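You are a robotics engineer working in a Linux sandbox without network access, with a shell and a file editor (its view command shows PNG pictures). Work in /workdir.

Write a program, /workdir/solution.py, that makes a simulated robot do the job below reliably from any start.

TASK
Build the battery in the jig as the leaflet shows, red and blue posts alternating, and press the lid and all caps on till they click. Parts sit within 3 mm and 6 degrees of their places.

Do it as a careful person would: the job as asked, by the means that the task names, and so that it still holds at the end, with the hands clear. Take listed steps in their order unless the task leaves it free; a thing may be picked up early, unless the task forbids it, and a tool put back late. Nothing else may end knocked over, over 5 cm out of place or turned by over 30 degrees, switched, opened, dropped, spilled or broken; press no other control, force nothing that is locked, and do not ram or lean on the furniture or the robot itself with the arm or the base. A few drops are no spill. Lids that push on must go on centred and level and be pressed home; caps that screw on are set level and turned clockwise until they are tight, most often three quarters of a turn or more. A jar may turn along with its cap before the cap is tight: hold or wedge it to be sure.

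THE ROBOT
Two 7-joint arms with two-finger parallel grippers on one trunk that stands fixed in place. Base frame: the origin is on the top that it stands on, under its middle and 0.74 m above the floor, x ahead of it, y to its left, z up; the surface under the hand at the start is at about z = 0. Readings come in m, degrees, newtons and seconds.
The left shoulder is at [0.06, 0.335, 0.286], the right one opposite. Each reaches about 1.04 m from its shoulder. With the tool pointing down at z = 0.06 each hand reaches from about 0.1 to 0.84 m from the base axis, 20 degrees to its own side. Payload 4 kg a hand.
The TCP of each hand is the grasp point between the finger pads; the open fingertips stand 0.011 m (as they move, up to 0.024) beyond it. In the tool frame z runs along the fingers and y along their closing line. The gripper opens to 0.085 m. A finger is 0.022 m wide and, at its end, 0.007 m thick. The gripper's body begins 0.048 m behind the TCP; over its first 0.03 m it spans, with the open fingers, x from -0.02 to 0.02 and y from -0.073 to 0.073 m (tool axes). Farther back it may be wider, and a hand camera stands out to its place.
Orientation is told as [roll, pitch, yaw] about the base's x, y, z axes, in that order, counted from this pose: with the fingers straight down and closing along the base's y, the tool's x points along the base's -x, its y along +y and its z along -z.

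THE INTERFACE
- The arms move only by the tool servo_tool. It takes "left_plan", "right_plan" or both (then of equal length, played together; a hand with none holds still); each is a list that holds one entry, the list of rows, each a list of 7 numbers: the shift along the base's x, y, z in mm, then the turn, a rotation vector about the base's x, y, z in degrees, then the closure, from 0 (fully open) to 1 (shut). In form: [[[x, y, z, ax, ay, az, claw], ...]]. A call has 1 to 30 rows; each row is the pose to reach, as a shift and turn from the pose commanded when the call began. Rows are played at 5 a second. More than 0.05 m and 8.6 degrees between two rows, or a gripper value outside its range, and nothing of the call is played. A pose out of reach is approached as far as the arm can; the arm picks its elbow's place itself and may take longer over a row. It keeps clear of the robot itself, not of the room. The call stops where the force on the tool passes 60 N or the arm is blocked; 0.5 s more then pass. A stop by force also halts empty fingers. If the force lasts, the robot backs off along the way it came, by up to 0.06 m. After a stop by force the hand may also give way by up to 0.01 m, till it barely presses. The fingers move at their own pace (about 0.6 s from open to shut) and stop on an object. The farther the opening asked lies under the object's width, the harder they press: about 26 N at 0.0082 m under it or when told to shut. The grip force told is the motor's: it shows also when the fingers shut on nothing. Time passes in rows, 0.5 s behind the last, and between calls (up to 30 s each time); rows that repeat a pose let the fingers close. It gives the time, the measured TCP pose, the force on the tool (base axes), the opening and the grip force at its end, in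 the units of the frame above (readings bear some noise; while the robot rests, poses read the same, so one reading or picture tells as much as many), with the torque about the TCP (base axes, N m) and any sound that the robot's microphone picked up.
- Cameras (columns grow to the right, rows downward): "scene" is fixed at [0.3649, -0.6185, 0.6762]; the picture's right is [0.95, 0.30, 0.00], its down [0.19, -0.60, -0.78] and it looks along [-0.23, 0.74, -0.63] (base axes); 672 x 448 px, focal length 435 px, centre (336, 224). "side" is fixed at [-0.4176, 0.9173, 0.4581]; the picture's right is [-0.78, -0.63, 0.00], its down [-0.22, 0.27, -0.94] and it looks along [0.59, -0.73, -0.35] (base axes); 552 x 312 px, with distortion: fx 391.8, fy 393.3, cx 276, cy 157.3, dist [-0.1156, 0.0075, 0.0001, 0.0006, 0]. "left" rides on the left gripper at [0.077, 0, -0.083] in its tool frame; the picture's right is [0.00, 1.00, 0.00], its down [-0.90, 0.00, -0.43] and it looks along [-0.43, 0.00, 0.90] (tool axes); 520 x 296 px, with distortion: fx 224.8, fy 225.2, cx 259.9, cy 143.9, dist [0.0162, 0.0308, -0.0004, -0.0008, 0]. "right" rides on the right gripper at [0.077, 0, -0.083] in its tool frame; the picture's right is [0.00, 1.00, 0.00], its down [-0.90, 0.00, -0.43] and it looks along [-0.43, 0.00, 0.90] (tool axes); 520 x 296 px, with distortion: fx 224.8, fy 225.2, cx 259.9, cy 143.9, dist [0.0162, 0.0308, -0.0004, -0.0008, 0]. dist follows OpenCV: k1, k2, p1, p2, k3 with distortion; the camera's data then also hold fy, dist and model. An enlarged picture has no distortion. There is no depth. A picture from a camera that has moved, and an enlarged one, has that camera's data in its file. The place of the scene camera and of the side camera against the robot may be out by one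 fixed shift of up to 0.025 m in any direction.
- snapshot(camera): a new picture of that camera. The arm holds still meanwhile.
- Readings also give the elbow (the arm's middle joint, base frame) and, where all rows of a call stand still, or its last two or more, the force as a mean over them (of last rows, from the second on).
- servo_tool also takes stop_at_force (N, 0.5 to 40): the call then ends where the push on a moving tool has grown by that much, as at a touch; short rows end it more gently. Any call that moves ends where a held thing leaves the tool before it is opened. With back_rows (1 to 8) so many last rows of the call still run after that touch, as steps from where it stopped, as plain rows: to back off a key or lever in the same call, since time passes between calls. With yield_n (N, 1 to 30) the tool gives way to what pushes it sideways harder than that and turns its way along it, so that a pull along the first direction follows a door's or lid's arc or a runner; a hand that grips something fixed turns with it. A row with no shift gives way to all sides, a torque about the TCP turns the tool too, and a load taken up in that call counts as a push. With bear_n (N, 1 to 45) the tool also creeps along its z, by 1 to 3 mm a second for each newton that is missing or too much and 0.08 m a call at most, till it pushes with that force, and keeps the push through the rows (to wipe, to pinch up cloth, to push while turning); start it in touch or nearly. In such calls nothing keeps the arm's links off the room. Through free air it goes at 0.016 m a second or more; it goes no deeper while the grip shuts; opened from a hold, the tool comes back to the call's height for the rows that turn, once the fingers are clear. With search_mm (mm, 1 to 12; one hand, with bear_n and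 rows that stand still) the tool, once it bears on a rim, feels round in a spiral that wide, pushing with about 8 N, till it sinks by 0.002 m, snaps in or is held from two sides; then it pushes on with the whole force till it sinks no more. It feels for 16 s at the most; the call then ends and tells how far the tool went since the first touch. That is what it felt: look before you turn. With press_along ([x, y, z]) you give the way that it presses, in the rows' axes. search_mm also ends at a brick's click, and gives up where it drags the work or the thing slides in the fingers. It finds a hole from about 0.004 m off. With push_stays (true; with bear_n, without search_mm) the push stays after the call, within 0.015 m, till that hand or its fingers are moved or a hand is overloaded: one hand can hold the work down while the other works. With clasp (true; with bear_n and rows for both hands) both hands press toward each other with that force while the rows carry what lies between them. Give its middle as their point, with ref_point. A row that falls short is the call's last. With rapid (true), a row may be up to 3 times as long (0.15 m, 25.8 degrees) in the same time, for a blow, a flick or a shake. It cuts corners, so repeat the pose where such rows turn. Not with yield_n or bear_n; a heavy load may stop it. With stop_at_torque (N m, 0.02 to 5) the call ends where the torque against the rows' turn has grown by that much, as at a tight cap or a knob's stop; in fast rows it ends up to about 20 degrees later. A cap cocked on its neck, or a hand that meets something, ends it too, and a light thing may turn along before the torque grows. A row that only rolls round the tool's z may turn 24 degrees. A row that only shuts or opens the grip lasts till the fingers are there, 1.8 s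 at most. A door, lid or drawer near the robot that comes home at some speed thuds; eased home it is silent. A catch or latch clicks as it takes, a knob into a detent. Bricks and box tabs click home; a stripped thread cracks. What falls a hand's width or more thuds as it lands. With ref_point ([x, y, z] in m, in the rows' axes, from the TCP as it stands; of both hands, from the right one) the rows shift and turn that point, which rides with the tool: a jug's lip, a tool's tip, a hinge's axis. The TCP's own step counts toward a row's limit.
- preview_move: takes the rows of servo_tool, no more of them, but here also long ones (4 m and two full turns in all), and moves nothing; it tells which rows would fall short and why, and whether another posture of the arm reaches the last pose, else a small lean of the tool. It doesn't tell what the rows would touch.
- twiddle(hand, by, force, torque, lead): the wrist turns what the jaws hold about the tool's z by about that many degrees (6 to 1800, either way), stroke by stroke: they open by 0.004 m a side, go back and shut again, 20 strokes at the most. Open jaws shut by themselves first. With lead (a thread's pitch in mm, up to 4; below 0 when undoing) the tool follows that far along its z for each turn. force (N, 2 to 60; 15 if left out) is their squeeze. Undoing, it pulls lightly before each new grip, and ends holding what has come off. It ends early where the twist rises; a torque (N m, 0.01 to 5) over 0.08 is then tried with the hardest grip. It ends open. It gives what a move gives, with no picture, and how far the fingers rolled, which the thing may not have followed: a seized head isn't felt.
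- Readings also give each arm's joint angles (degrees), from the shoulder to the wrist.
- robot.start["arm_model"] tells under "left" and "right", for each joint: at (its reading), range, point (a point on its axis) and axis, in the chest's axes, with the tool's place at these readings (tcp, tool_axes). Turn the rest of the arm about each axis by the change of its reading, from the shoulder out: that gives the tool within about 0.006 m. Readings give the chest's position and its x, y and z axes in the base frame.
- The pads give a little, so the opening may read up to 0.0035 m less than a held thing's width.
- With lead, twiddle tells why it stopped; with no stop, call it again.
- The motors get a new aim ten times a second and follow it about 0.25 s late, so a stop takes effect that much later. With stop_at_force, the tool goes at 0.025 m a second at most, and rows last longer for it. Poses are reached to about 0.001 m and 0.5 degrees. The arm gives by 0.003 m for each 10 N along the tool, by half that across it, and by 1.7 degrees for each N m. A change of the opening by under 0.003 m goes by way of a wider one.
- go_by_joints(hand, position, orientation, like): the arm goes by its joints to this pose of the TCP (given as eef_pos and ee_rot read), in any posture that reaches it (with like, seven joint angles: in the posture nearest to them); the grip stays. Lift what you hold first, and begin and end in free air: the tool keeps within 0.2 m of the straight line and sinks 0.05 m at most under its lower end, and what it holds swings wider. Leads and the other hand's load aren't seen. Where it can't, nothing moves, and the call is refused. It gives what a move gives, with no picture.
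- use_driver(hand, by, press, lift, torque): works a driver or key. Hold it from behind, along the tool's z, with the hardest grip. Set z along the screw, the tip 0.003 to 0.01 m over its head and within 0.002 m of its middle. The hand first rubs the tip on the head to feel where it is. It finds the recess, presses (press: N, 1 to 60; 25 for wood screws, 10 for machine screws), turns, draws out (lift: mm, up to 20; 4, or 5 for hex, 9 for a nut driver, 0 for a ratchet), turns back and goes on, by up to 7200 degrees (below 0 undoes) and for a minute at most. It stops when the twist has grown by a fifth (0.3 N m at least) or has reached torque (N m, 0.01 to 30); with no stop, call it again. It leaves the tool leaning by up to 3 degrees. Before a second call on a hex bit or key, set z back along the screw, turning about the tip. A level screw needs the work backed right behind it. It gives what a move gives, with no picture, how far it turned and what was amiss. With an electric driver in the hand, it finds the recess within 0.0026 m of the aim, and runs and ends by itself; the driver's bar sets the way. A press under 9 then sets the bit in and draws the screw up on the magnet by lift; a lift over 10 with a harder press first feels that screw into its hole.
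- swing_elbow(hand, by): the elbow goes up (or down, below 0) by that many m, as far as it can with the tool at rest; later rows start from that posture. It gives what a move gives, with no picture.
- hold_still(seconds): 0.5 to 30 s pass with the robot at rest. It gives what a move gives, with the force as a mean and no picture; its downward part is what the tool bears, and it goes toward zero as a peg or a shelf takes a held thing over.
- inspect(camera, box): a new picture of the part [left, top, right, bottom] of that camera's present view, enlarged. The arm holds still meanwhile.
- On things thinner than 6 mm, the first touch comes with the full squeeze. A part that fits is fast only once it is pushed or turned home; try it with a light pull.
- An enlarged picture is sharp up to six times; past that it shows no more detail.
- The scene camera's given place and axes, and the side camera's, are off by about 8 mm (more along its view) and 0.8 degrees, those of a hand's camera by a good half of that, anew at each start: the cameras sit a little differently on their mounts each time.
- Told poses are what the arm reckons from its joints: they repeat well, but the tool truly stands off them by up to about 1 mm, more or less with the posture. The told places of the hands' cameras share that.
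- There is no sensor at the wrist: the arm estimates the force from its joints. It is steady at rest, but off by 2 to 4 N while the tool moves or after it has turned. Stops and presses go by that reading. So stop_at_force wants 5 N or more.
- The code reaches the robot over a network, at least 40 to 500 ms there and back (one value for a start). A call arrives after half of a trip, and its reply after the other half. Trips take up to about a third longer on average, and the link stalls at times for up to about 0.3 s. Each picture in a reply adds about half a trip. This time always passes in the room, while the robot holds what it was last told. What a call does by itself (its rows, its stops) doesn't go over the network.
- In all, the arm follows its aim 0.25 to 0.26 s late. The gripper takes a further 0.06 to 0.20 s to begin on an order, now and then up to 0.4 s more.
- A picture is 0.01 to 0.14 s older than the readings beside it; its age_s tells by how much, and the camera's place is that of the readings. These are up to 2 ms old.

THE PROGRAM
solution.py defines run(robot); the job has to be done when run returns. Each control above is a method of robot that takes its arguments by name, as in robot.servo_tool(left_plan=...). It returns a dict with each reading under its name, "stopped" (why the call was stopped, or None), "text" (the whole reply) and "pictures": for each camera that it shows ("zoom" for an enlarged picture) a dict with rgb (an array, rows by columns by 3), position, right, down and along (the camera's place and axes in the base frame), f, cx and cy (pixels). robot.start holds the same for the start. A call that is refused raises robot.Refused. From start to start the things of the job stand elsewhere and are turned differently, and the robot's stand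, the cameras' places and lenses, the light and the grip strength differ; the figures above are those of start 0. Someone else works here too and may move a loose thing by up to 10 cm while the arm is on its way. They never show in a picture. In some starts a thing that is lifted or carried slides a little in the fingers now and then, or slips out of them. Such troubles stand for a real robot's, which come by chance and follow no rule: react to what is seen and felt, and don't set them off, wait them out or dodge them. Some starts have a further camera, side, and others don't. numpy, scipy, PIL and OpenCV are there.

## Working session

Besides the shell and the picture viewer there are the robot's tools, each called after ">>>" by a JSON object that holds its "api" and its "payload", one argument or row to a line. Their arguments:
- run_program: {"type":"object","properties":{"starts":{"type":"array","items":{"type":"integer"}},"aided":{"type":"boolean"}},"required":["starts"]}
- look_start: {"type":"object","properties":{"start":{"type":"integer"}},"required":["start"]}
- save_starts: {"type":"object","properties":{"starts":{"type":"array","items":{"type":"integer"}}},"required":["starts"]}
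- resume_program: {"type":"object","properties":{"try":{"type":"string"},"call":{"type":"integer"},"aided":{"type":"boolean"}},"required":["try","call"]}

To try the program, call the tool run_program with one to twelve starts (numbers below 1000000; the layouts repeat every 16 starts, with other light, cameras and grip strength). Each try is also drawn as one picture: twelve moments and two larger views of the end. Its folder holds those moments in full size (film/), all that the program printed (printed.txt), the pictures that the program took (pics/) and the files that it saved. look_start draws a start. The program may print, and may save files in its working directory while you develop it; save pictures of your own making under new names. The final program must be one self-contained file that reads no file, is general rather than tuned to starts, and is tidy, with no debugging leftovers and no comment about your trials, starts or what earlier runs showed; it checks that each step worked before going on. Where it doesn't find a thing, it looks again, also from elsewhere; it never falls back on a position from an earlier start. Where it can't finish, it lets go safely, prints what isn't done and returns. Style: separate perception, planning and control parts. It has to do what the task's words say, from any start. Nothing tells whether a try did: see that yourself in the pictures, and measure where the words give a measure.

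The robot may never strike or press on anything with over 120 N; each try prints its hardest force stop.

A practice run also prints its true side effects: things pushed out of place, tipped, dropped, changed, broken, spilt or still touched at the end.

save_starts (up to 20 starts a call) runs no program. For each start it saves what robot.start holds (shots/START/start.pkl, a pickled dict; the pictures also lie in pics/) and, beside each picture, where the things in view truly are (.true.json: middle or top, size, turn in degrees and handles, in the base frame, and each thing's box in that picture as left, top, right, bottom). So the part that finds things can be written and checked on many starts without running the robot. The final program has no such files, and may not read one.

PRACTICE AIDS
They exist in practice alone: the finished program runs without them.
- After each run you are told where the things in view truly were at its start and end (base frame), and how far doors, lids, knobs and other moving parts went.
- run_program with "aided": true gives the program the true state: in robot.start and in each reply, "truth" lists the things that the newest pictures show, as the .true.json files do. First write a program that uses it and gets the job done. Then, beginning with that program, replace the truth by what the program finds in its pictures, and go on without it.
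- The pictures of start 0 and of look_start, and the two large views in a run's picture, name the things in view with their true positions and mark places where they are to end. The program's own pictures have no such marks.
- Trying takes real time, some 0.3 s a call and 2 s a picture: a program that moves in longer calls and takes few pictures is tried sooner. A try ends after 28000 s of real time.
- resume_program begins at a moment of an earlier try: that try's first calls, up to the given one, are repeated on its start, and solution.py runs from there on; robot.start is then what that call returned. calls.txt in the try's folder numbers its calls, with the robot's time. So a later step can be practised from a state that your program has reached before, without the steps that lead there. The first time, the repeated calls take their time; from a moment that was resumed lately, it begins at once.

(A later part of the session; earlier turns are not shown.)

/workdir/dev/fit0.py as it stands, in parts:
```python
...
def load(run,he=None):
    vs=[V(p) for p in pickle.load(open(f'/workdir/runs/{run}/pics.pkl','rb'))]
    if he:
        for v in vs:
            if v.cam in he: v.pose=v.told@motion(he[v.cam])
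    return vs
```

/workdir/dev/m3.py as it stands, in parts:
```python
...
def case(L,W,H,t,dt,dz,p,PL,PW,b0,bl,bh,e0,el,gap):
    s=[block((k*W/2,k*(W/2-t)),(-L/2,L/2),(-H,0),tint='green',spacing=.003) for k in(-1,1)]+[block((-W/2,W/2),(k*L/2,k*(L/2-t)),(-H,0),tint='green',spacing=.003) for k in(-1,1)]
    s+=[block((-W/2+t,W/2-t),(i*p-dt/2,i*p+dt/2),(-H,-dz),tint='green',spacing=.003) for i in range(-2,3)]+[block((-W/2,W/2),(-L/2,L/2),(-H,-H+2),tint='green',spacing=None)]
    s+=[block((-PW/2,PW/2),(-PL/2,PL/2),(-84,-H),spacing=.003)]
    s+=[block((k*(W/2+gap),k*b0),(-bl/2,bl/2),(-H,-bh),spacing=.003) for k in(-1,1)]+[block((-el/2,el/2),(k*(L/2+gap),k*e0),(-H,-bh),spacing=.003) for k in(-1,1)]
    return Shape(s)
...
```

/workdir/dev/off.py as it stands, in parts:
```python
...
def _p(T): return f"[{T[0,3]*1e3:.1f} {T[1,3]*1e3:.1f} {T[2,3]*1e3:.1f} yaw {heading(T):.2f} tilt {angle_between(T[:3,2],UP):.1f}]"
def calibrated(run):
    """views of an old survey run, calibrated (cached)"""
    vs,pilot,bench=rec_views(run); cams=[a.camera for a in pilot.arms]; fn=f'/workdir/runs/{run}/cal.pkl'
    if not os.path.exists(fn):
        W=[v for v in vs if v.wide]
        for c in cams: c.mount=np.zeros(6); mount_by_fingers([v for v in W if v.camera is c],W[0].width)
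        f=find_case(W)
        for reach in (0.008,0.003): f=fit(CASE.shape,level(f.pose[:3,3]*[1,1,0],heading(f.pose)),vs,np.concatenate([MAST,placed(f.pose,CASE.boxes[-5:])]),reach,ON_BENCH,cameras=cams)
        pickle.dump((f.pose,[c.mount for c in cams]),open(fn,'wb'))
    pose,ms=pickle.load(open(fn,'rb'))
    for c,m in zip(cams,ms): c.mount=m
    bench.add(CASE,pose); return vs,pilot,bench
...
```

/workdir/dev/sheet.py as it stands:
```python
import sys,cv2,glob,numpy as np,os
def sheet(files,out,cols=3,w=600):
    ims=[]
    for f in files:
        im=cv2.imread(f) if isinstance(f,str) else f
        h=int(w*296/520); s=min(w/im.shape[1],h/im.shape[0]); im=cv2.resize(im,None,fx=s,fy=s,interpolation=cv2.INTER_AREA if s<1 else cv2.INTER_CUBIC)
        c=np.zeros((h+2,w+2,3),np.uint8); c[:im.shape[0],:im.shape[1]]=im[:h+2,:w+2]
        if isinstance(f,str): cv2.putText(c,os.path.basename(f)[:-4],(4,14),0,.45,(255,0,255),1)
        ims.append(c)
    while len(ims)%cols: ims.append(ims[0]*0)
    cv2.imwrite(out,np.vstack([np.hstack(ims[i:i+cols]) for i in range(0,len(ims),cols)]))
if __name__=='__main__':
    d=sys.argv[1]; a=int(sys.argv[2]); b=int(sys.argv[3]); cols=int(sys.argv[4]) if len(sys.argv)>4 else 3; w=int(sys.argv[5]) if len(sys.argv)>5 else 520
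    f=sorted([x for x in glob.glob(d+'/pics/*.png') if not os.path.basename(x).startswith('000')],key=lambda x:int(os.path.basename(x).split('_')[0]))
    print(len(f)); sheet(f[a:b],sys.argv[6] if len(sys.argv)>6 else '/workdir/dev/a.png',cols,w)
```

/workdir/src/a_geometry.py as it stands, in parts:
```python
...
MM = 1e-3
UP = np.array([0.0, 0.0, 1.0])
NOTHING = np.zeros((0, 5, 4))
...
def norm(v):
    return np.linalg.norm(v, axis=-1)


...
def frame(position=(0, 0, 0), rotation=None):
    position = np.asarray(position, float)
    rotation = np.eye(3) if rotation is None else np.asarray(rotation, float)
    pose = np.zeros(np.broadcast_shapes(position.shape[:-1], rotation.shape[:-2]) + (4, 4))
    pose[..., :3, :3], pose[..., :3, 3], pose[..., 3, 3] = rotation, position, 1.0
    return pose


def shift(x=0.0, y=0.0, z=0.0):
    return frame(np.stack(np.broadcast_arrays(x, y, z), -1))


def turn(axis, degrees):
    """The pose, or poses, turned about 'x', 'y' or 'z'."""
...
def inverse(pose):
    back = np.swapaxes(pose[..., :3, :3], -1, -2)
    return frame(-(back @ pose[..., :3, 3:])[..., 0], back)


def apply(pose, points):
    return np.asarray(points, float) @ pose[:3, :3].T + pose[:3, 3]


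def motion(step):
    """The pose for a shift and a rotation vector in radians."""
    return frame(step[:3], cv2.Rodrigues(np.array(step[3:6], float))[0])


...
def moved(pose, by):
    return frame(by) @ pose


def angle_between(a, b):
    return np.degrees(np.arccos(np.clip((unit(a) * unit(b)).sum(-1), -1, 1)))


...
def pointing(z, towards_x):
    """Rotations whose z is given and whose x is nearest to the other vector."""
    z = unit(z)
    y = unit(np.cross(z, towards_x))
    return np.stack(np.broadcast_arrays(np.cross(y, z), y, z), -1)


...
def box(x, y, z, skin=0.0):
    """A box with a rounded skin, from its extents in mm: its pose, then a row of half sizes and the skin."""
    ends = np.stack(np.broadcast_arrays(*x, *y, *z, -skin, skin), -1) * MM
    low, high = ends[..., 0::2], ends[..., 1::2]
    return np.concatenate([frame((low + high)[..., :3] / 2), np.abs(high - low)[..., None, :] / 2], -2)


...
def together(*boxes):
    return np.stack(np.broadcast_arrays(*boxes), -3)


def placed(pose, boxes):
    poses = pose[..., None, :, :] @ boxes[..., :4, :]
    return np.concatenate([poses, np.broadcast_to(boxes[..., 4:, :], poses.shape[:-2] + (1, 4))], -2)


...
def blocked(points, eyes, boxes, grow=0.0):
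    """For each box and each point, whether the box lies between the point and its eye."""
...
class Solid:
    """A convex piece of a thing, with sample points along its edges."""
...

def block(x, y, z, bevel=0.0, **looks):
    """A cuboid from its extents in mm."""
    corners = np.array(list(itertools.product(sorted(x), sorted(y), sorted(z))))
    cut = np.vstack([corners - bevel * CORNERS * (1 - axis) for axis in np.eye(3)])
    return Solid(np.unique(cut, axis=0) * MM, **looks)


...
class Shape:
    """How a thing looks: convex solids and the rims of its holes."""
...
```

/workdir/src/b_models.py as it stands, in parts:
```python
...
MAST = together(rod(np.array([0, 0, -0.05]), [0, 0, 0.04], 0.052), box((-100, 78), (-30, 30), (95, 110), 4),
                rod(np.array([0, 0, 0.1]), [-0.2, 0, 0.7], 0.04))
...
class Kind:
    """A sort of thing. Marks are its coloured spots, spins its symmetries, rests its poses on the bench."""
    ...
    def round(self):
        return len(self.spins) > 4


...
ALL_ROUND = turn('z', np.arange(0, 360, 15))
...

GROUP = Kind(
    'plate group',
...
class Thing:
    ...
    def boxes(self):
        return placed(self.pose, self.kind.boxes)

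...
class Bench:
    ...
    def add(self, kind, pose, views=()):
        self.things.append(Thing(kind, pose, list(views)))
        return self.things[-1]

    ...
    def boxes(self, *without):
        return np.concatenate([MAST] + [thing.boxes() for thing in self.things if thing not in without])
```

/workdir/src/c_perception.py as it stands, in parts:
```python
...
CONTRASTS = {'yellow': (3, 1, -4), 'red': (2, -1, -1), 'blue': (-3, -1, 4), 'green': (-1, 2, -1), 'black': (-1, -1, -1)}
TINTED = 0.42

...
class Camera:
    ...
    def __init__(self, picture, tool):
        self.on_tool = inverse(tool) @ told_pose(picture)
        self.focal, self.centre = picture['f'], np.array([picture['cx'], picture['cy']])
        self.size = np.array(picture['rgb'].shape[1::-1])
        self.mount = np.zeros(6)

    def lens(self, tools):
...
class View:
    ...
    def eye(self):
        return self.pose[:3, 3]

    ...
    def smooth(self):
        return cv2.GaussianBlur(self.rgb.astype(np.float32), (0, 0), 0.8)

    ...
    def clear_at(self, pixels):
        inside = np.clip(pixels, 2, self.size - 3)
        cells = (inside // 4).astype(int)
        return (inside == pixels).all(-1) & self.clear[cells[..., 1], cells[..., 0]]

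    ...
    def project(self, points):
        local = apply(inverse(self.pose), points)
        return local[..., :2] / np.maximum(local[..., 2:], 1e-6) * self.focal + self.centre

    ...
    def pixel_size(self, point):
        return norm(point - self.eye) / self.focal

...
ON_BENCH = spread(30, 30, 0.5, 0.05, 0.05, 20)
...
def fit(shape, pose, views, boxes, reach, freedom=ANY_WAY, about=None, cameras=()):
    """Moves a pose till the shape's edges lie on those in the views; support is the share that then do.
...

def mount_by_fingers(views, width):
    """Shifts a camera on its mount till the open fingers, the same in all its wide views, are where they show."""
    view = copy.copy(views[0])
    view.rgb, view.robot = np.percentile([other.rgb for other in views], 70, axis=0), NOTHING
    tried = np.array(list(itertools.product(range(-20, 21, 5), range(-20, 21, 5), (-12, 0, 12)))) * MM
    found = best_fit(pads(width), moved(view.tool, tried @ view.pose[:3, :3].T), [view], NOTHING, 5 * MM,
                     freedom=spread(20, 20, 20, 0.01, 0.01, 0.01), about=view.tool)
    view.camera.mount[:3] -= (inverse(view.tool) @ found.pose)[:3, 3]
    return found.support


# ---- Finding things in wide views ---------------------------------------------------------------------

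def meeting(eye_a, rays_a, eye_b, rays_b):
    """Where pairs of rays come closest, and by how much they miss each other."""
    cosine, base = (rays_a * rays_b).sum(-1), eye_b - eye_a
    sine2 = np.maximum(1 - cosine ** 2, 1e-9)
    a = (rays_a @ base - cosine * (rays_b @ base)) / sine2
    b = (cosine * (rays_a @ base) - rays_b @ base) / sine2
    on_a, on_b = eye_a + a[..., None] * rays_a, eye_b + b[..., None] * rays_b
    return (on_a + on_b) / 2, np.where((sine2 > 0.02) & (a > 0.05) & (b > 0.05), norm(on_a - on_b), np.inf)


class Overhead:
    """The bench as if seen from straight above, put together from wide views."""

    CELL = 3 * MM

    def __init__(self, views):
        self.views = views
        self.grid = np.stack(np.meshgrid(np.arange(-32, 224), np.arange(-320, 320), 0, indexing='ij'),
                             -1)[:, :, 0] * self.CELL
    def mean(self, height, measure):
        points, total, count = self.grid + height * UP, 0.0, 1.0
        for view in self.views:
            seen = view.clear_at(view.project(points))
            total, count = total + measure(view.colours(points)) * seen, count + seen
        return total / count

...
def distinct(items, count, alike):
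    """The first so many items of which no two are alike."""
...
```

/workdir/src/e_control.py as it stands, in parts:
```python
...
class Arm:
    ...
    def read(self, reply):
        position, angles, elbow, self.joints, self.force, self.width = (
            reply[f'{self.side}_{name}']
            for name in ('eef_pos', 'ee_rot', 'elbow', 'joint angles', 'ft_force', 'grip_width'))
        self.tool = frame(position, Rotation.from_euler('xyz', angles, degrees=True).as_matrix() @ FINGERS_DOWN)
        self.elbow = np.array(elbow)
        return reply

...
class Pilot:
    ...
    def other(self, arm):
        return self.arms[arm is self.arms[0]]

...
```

View /workdir/dev/a.png

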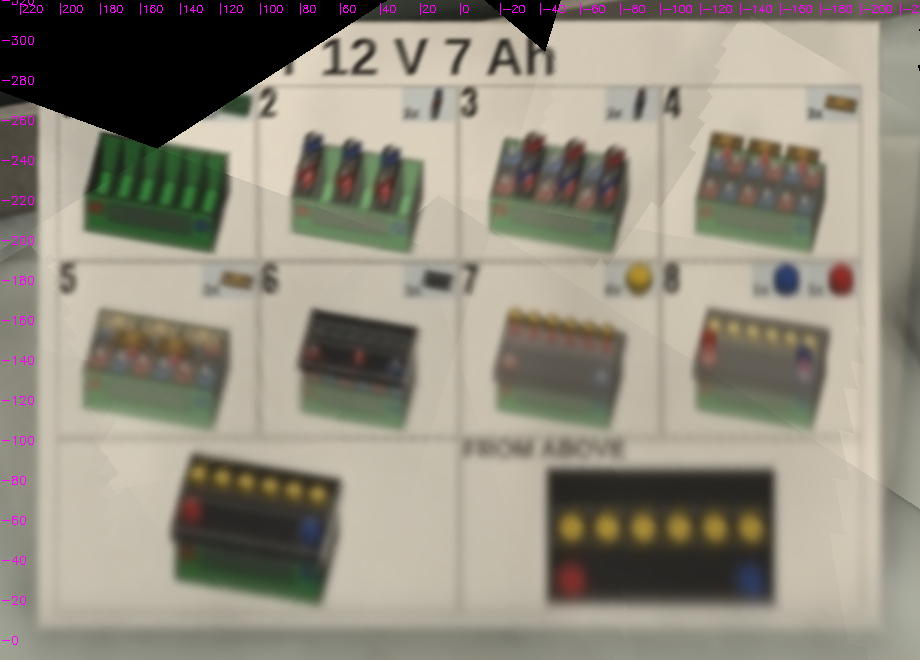

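```bash
cd /workdir
python3 - <<'E'
p='src/b_models.py'; s=open(p).read()
s=s.replace("GROUP = Kind(","""SLOPE = turn('y', -60)
LEAFLET = Kind(
    'leaflet',
    Shape([block((5, 310), (-210, 210), (-1, 0), pose=SLOPE, spacing=12 * MM),
           block((18, 86), (-157.5, -43.5), (0, 0.1), pose=SLOPE, tint='black', creases=False)]),
    np.concatenate([placed(SLOPE, together(box((0, 310), (-210, 210), (-6, 0), 3))),
                    placed(shift(0.19) @ turn('y', -100), together(box((0, 250), (-210, 210), (0, 30), 5)))]),
    marks={'red': (15, -55.5, 26), 'blue': (15, -145, 26)}, rests=[np.eye(4)])

GROUP = Kind(""")
s=s.replace("block((5, 310)","block((1, 310)")
open(p,'w').write(s)
p='src/a_geometry.py'; s=open(p).read()
s=s.replace("def block(x, y, z, bevel=0.0, **looks):","def block(x, y, z, bevel=0.0, pose=np.eye(4), **looks):").replace("Solid(np.unique(cut, axis=0) * MM, **looks)","Solid(apply(pose, np.unique(cut, axis=0) * MM), **looks)")
open(p,'w').write(s)
p='src/c_perception.py'; s=open(p).read()
a=s.index("def meeting("); b=s.index("class Overhead")
s=s[:a]+s[b:]
s=s.replace("# ---- Finding things in wide views ---------------------------------------------------------------------","# ---- Finding the fixtures in wide views ---------------------------------------------------------------")
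s+='''

# ---- Finding the parts by their colours ---------------------------------------------------------------

@dataclass(eq=False)
class Spot:
    """A place where the rays to patches of one colour meet."""

    tint: str
    point: np.ndarray
    votes: float


def patches(view, tint, known):
    """The pixels of each patch of a colour that none of the known things accounts for."""
    mask = view.mask(tint)
    for thing in known:
        if angle_between(thing.middle - view.eye, view.pose[:3, 2]) < 60:
            rim_width = 1 + round(1.5 * MM / view.pixel_size(thing.middle))
            for solid in thing.kind.shape.solids:
                if solid.tint == tint:
                    hull = cv2.convexHull(np.rint(view.project(apply(thing.pose, solid.vertices))).astype(np.int32))
                    cv2.polylines(cv2.fillConvexPoly(mask, hull, 0), [hull], True, 0, 2 * rim_width)
    count, labels, stats, _ = cv2.connectedComponentsWithStats(mask)
    return [np.argwhere(labels == k)[:, ::-1] for k in range(1, count) if stats[k, cv2.CC_STAT_AREA] > 7]


def meeting(eyes_a, rays_a, eyes_b, rays_b):
    """Where pairs of rays come closest, and by how much they miss each other."""
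    cosine = (rays_a * rays_b).sum(1)
    on_a, on_b = ((rays * (eyes_b - eyes_a)).sum(1) for rays in (rays_a, rays_b))
    sine2 = np.maximum(1 - cosine ** 2, 1e-9)
    a = eyes_a + ((on_a - cosine * on_b) / sine2)[:, None] * rays_a
    b = eyes_b + ((cosine * on_a - on_b) / sine2)[:, None] * rays_b
    return (a + b) / 2, np.where(sine2 > 0.02, norm(a - b), np.inf)


def find_spots(views, tint, known):
    """Spots of a colour, about as large as a cap or a link, on which several views agree."""
    screens = np.concatenate([NOTHING] + [thing.boxes() for thing in known if thing.kind is LEAFLET])
    sightings = np.array([np.r_[view.eye, view.rays(pixels.mean(0)[None])[0], len(pixels) / view.focal ** 2]
                          for view in views for pixels in patches(view, tint, known)
                          if view.clear_at(pixels).mean() > 0.8]).reshape(-1, 7)
    sightings = sightings[sightings[:, 5] < -0.3]
    floor = sightings[:, :3] - sightings[:, 3:6] * (sightings[:, 2:3] - 0.012) / sightings[:, 5:6]
    eyes, rays, sizes = np.split(sightings[~blocked(floor, sightings[:, :3], screens).any(0)], [3, 6], axis=1)
    first, second = np.triu_indices(len(rays), 1)
    points, miss = meeting(eyes[first], rays[first], eyes[second], rays[second])
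    points = points[(miss < 7 * MM) & (points[:, 2] > -0.008) & (points[:, 2] < 0.14)]
    ways = points[:, None] - eyes
    areas = sizes[:, 0] * (norm(ways) / MM) ** 2
    votes = np.maximum(1 - (norm(np.cross(ways, rays)) / (8 * MM)) ** 2, 0) * (areas > 50) * (areas < 2500)
    spots = []
    while votes.size and votes.sum(1).max() > 1.55:
        best = votes[votes.sum(1).argmax()]
        across = (np.eye(3) - rays[:, :, None] * rays[:, None]) * best[:, None, None]
        spots.append(Spot(tint, np.linalg.pinv(across.sum(0)) @ np.einsum('nij,nj->i', across, eyes), best.sum()))
        votes[:, best > 0] = 0
    return spots


def marked_poses(kind, red, blue):
    """The poses that put a kind's red and blue marks on two points, the upright one first."""
    def axes(a, b):
        return frame((a + b) / 2, pointing(b - a, UP))

    marks = [np.multiply(kind.marks[tint], MM) for tint in ('red', 'blue')]
    if abs(norm(blue - red) - norm(marks[1] - marks[0])) > 7 * MM:
        return []
    poses = axes(red, blue) @ turn('z', sorted(range(-120, 121, 15), key=abs)) @ inverse(axes(*marks))
    return [pose for pose in poses if apply(pose, kind.shape.vertices)[:, 2].min() > -0.2 * kind.shape.radius]


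def outlined_poses(kind, spot, views, known):
    """The poses of a small part whose outlines are most like the patches at a spot."""
    directions, extents = [], []
    for view in views:
        sight, pixel = spot.point - view.eye, view.pixel_size(spot.point)
        found = patches(view, spot.tint, known)
        near = [(norm(pixels - view.project(spot.point)) * pixel < 12 * MM).sum() for pixels in found]
        if max(near, default=0) * (pixel / MM) ** 2 > 40:
            rays = view.rays(found[np.argmax(near)])
            around = ALL_ROUND[:, :3, 0] @ pointing(sight, view.pose[:3, 0]).T
            directions.append(around)
            extents.append((rays / (rays @ sight)[:, None] @ around.T).max(0) * (sight @ sight))
    if len(directions) < 2:
        return []
    directions, extents = np.concatenate(directions), np.concatenate(extents)
    yaw, pitch, roll = np.mgrid[0:360:15, 0:181:15, 0:1 if kind.round else 180:15].reshape(3, -1)
    turns = (turn('z', yaw) @ turn('y', pitch) @ turn('x', roll))[:, :3, :3]
    vertices = turns @ kind.shape.vertices.T
    outlines = (directions @ vertices).max(2)
    shifts = (extents - outlines) @ np.linalg.pinv(directions).T
    sunk = np.maximum(-(spot.point[2] + shifts[:, 2] + vertices[:, 2].min(1)) - 2 * MM, 0)
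    order = np.argsort(np.abs(extents - outlines - shifts @ directions.T).mean(1) + 0.2 * sunk)
    best = distinct(order, 6, lambda a, b: np.abs(outlines[a] - outlines[b]).mean() < 0.3 * MM)
    return list(frame(spot.point + shifts[best], turns[best]))


def settled(kind, pose):
    """The pose made truly level, and set on the bench, where it is nearly so."""
    if kind.round:
        pose = pose @ turn('z', np.degrees(np.arctan2(-pose[2, 1], -pose[2, 0])))
    ups = np.concatenate([(pose @ kind.spins)[:, :3, :3] @ rest[2, :3] for rest in kind.rests])
    up = ups[ups[:, 2].argmax()]
    if angle_between(up, UP) < np.degrees(1.8 * MM / min(kind.shape.radius, 0.06)):
        middle = frame(apply(pose, kind.shape.middle))
        pose = middle @ motion(np.r_[0, 0, 0, np.cross(up, UP)]) @ inverse(middle) @ pose
    lowest = apply(pose, kind.shape.vertices)[:, 2].min()
    return moved(pose, -lowest * UP) if lowest < 2.5 * MM else pose
'''
open(p,'w').write(s)
E
cat > dev/t2.py <<'E'
exec(open('/workdir/dev/off.py').read())
for st in (0,5,7,13):
    vs,pilot,bench=calibrated(f'011_start{st}')
    W=[v for v in vs if v.wide]; t=time.time()
    R,B=[find_spots(W,k,bench.things) for k in ('red','blue')]
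    print(st,len(R),len(B),round(time.time()-t,1))
    fits=[]
    for r,b in itertools.product(R,B):
        if abs(r.point[2]-.026)<.012 and abs(b.point[2]-.026)<.012:
            for p in marked_poses(LEAFLET,r.point*[1,1,0]+.026*UP,b.point*[1,1,0]+.026*UP)[:1]:
                f=fit(LEAFLET.shape,p,W,MAST,.008,ON_BENCH); print('  leaflet',_p(p),_p(f.pose),round(f.support,2)); fits.append(f)
    bench.add(LEAFLET,max(fits,key=lambda f:f.support).pose)
    for k in ('red','blue','yellow'):
        print('  ',k,[(*np.rint(s.point*1e3).astype(int).tolist(),round(float(s.votes),1)) for s in find_spots(W,k,bench.things)])
E
python3 dev/t2.py
```

```text
0 11 11 1.3
  leaflet [390.8 300.5 -0.0 yaw -1.28 tilt 0.0] [391.5 301.3 -0.6 yaw -1.39 tilt 0.1] 0.9
   red [(189, -240, 12, 8.0), (148, 417, 70, 6.9), (149, 369, 70, 6.0), (270, -129, 24, 6.0), (148, 465, 69, 5.9), (148, 513, 68, 4.9), (148, 561, 67, 4.0), (148, 609, 67, 3.0)]
   blue [(192, 417, 69, 7.9), (192, 369, 69, 7.8), (108, -162, 29, 6.0), (192, 465, 68, 5.8), (192, 513, 67, 4.9), (299, -249, 25, 4.2), (192, 610, 62, 2.9), (192, 562, 64, 2.7), (490, -480, 38, 2.0), (129, -568, 119, 2.0)]
   yellow [(114, 131, 17, 9.7), (50, 95, 5, 8.0), (305, 120, 6, 8.0), (366, 41, 18, 7.0), (8, 153, 17, 7.0), (162, -304, 20, 7.0), (271, 72, 17, 7.0), (308, -22, 8, 6.9), (166, 30, 17, 5.9), (47, 210, 5, 5.0), (-8, -128, 19, 3.0)]
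5 11 10 1.2
  leaflet [391.2 -5.0 0.0 yaw -2.29 tilt 0.0] [391.5 -4.4 -0.1 yaw -2.41 tilt 0.0] 0.93
   red [(143, -279, 16, 6.0), (147, 118, 71, 5.8), (147, 262, 73, 5.0), (147, 214, 72, 4.9), (147, 167, 71, 4.9), (148, 70, 70, 4.9), (436, -483, 22, 4.0), (147, 309, 73, 3.0)]
   blue [(175, -228, 13, 8.6), (191, 262, 71, 5.9), (191, 70, 67, 5.7), (191, 310, 71, 5.0), (191, 215, 70, 4.9), (191, 167, 68, 4.9), (192, 117, 69, 4.9), (440, -361, 22, 4.6), (130, 598, 120, 2.0)]
   yellow [(225, -354, 6, 10.0), (64, -154, 6, 8.0), (272, -440, 6, 6.4), (216, -470, 6, 6.0), (336, -148, 16, 5.9), (75, -488, 24, 5.0), (389, -277, 16, 5.0), (329, -193, 16, 5.0), (72, -18, 19, 4.6), (253, -538, 17, 3.0), (36, -588, 7, 3.0)]
7 12 7 1.1Traceback (most recent call last):
  File "/workdir/dev/t2.py", line 12, in <module>
    bench.add(LEAFLET,max(fits,key=lambda f:f.support).pose)
                      ~~~^^^^^^^^^^^^^^^^^^^^^^^^^^^^^
ValueError: max() iterable argument is empty
```

```bash
cd /workdir && cat > dev/t3.py <<'E'
exec(open('/workdir/dev/off.py').read())
vs,pilot,bench=calibrated(f'011_start7')
W=[v for v in vs if v.wide]
ims=[]
for i in (1,11,13):
    v=W[i]; im=v.rgb[...,::-1].copy(); m=im//3
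    for k,c in (('red',(0,0,255)),('blue',(255,100,0)),('yellow',(0,255,255))): m[v.mask(k)>0]=c
    ims+=[im,m]
sheet(ims,'dev/a.png',2,700)
for s in range(16):
    st=pickle.load(open(f'shots/{s}/start.pkl','rb'))
    print(s,[np.median(st['pictures'][c]['rgb'][:170].reshape(-1,3),0).astype(int).tolist() for c in ('left','right')],end=' ')
E
python3 dev/t3.py
```

```text
0 [[147, 148, 136], [124, 129, 120]] 1 [[151, 146, 126], [161, 156, 141]] 2 [[186, 183, 162], [175, 170, 147]] 3 [[170, 168, 154], [118, 123, 114]] 4 [[145, 146, 141], [163, 163, 154]] 5 [[155, 147, 137], [110, 114, 101]] 6 [[186, 180, 162], [150, 145, 130]] 7 [[207, 194, 176], [175, 167, 151]] 8 [[177, 184, 178], [168, 163, 153]] 9 [[143, 149, 148], [123, 132, 129]] 10 [[163, 152, 134], [169, 159, 139]] 11 [[166, 164, 151], [155, 150, 137]] 12 [[170, 163, 150], [168, 167, 155]] 13 [[162, 163, 151], [174, 174, 158]] 14 [[164, 155, 136], [159, 157, 136]] 15 [[159, 159, 145], [155, 150, 137]] 
```

View /workdir/dev/a.png

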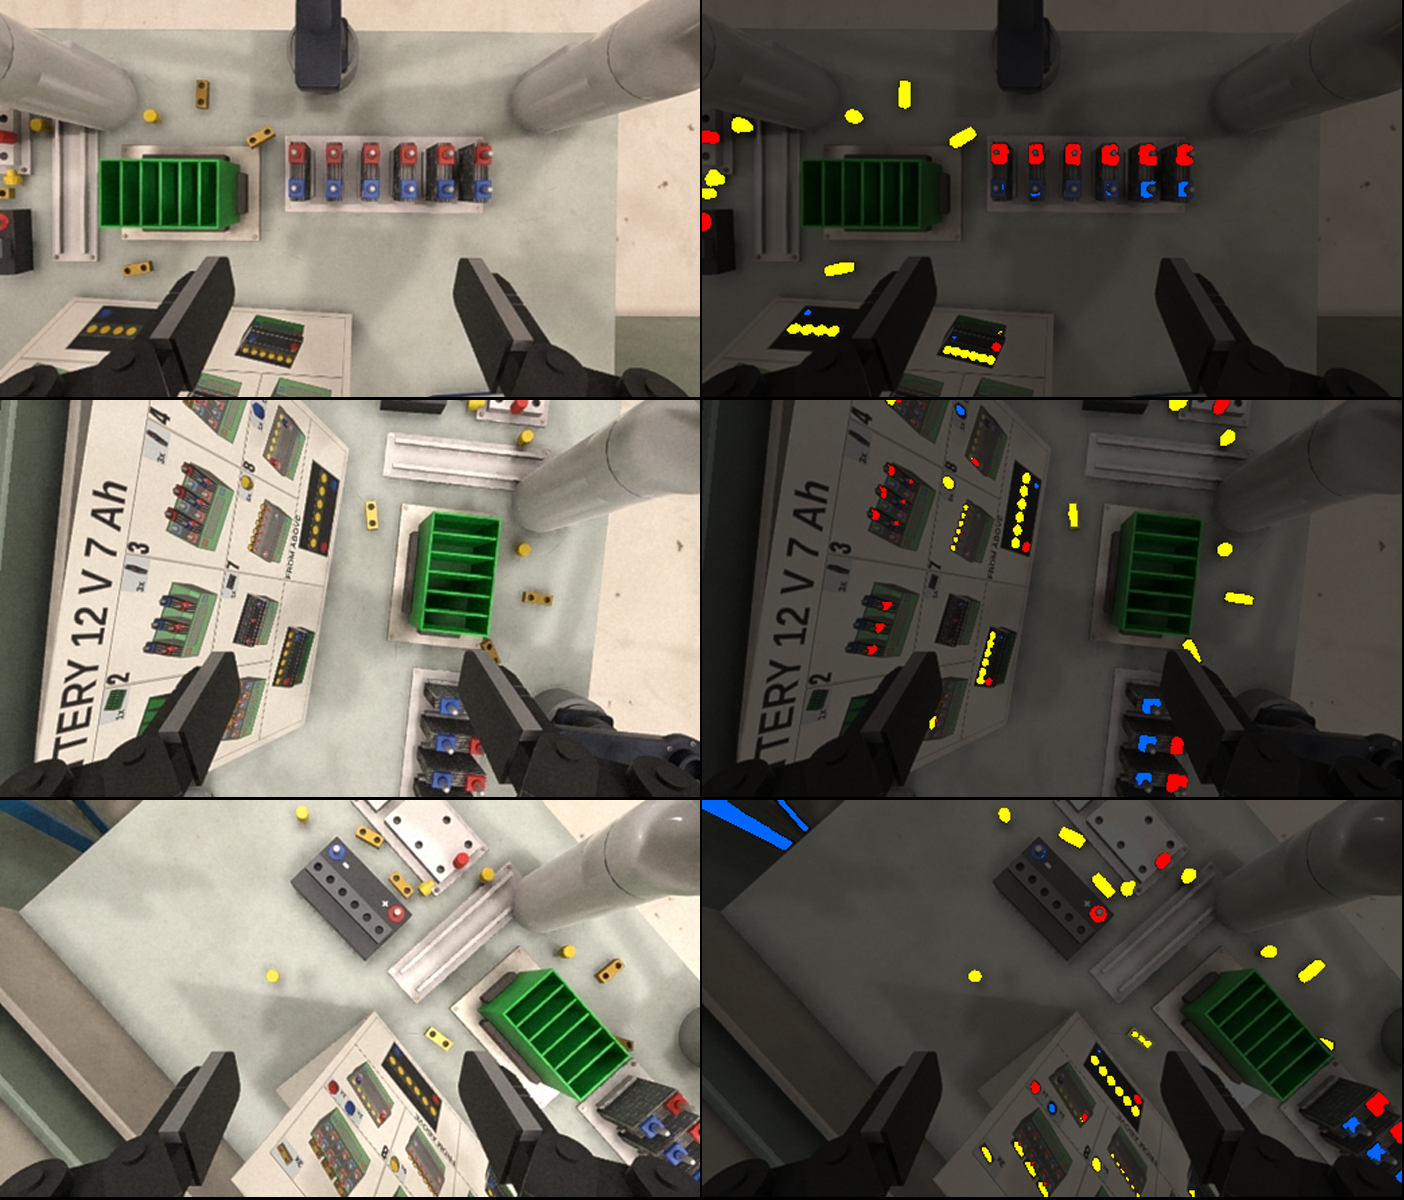

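```bash
cd /workdir && python3 - <<'E'
p='src/c_perception.py'; s=open(p).read()
s=s.replace("TINTED = 0.42","TINTED = 0.35")
s=s.replace("        self.mount = np.zeros(6)\n","        self.mount, self.gain = np.zeros(6), np.ones(3)\n")
s=s.replace("cv2.GaussianBlur(self.rgb.astype(np.float32), (0, 0), 0.8)","cv2.GaussianBlur((self.rgb * self.camera.gain).astype(np.float32), (0, 0), 0.8)")
s=s.replace('''def mount_by_fingers(''','''def balance_colours(views):
    """Sets a camera's gains so that the bench and the floor, which fill most of its wide views, are grey."""
    pixels = np.concatenate([view.rgb[::4, ::4].reshape(-1, 3) for view in views]).astype(float)
    views[0].camera.gain = 175 / np.median(pixels[pixels.sum(1) > np.median(pixels.sum(1))], axis=0)


def mount_by_fingers(''')
s=s.replace("screens = np.concatenate([NOTHING] +","screens = np.concatenate([MAST[1:]] +")
open(p,'w').write(s)
p='dev/off.py'; s=open(p).read()
s=s.replace("    if not os.path.exists(fn):","    for c in cams: balance_colours([v for v in vs if v.wide and v.camera is c][:9])\n    if not os.path.exists(fn):")
open(p,'w').write(s)
E
python3 dev/t2.py; python3 dev/t3.py >/dev/null
```

```text
0 11 11 1.3
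  leaflet [390.8 300.6 -0.0 yaw -1.17 tilt 0.0] [391.4 301.3 -0.6 yaw -1.38 tilt 0.1] 0.9
   red [(189, -240, 13, 8.0), (148, 417, 70, 6.9), (270, -128, 26, 6.0), (149, 369, 71, 6.0), (148, 465, 69, 5.9), (148, 513, 68, 4.9), (148, 562, 67, 4.0), (148, 609, 67, 3.0)]
   blue [(192, 369, 71, 7.9), (192, 417, 70, 7.9), (108, -162, 29, 6.0), (192, 465, 69, 5.9), (300, -248, 27, 5.9), (192, 513, 69, 5.0), (192, 561, 69, 3.0), (191, 609, 66, 3.0), (551, 746, 66, 2.0)]
   yellow [(114, 131, 18, 9.7), (50, 95, 6, 8.0), (305, 120, 6, 8.0), (308, -22, 8, 7.9), (366, 41, 18, 7.0), (161, -304, 20, 7.0), (8, 153, 16, 7.0), (272, 72, 17, 7.0), (166, 30, 17, 6.0), (47, 210, 5, 5.0), (-8, -128, 20, 3.0)]
5 12 21 1.2
  leaflet [391.4 -4.9 0.0 yaw -2.30 tilt 0.0] [391.5 -4.4 -0.1 yaw -2.41 tilt 0.0] 0.93
   red [(143, -279, 17, 6.0), (148, 118, 71, 5.8), (147, 262, 73, 5.0), (147, 214, 72, 4.9), (147, 166, 71, 4.9), (148, 70, 69, 4.9), (437, -483, 23, 4.0), (147, 309, 73, 3.0)]
   blue [(175, -228, 13, 8.5), (191, 70, 69, 6.8), (440, -361, 24, 5.0), (191, 309, 73, 5.0), (190, 215, 71, 4.9), (191, 262, 73, 4.9), (191, 118, 71, 4.9), (191, 167, 71, 4.9), (554, 320, 68, 3.0), (588, 366, -4, 2.0), (552, 396, 67, 2.0), (550, 413, 67, 2.0), (549, 424, 68, 2.0), (535, 373, 101, 2.0), (555, 335, 65, 2.0), (554, 309, 73, 2.0), (590, 321, -2, 1.8), (22, -764, 127, 1.7), (125, -747, 134, 1.7)]
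   yellow [(225, -354, 6, 10.0), (64, -154, 6, 8.0), (272, -439, 6, 6.7), (216, -470, 6, 6.0), (336, -148, 16, 5.9), (75, -488, 24, 5.0), (390, -278, 16, 5.0), (330, -193, 15, 4.9), (253, -538, 17, 3.0), (69, -18, 16, 3.0), (36, -588, 7, 3.0)]
7 12 18 1.2
  leaflet [367.2 -166.0 0.0 yaw -3.22 tilt 0.0] [367.1 -165.6 0.0 yaw -3.11 tilt 0.1] 0.92
   red [(120, -455, 24, 6.9), (149, 115, 71, 5.9), (148, 211, 71, 5.0), (243, -460, 24, 5.0), (149, -28, 69, 5.0), (149, 67, 69, 5.0), (149, 19, 69, 4.9), (149, 164, 71, 4.9)]
   blue [(192, 67, 71, 5.9), (192, 20, 70, 5.9), (192, -28, 69, 5.0), (192, 115, 71, 5.0), (193, 211, 71, 5.0), (193, 163, 71, 4.9), (49, -614, 10, 4.0), (247, -584, 21, 3.0), (552, 286, 68, 3.0), (554, 297, 67, 3.0), (550, 347, 66, 3.0), (552, 325, 68, 3.0), (556, 221, 69, 3.0), (662, 305, -2, 2.0), (557, 209, 71, 2.0), (560, 263, 60, 2.0)]
   yellow [(315, -279, 6, 7.8), (180, -461, 11, 7.0), (117, -93, 9, 6.7), (52, -182, 6, 6.0), (202, -489, 6, 5.8), (102, -414, 16, 4.0), (245, -662, 16, 4.0), (436, -515, 16, 4.0), (47, -690, 19, 3.0), (189, -575, 6, 3.0), (87, -250, 15, 2.0), (105, -79, 1, 2.0)]
13 10 13 1.2
  leaflet [395.7 -109.0 0.0 yaw -12.10 tilt 0.0] [396.6 -108.7 0.3 yaw -12.45 tilt 0.1] 0.92
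   red [(49, -541, 10, 7.0), (148, 70, 70, 5.9), (148, 118, 70, 5.8), (148, 309, 74, 5.0), (148, 214, 72, 4.9), (148, 166, 71, 4.9), (148, 262, 73, 3.9), (344, -497, 27, 3.8)]
   blue [(97, -503, 27, 7.0), (192, 214, 72, 6.8), (192, 166, 71, 6.0), (192, 309, 74, 6.0), (192, 262, 73, 5.9), (191, 118, 71, 5.9), (192, 70, 68, 5.9), (460, -457, 23, 4.0), (581, 298, 19, 2.7), (550, 424, 69, 2.0), (593, 323, 114, 2.0)]
   yellow [(237, -363, 17, 9.9), (302, 60, 7, 7.9), (296, -336, 7, 7.9), (219, 19, 12, 6.9), (111, -576, 18, 6.0), (267, -471, 18, 6.0), (78, -140, 6, 6.0), (121, -198, 18, 5.9), (135, -275, 24, 5.0), (22, -146, 6, 5.0), (23, -402, 18, 2.0)]
```

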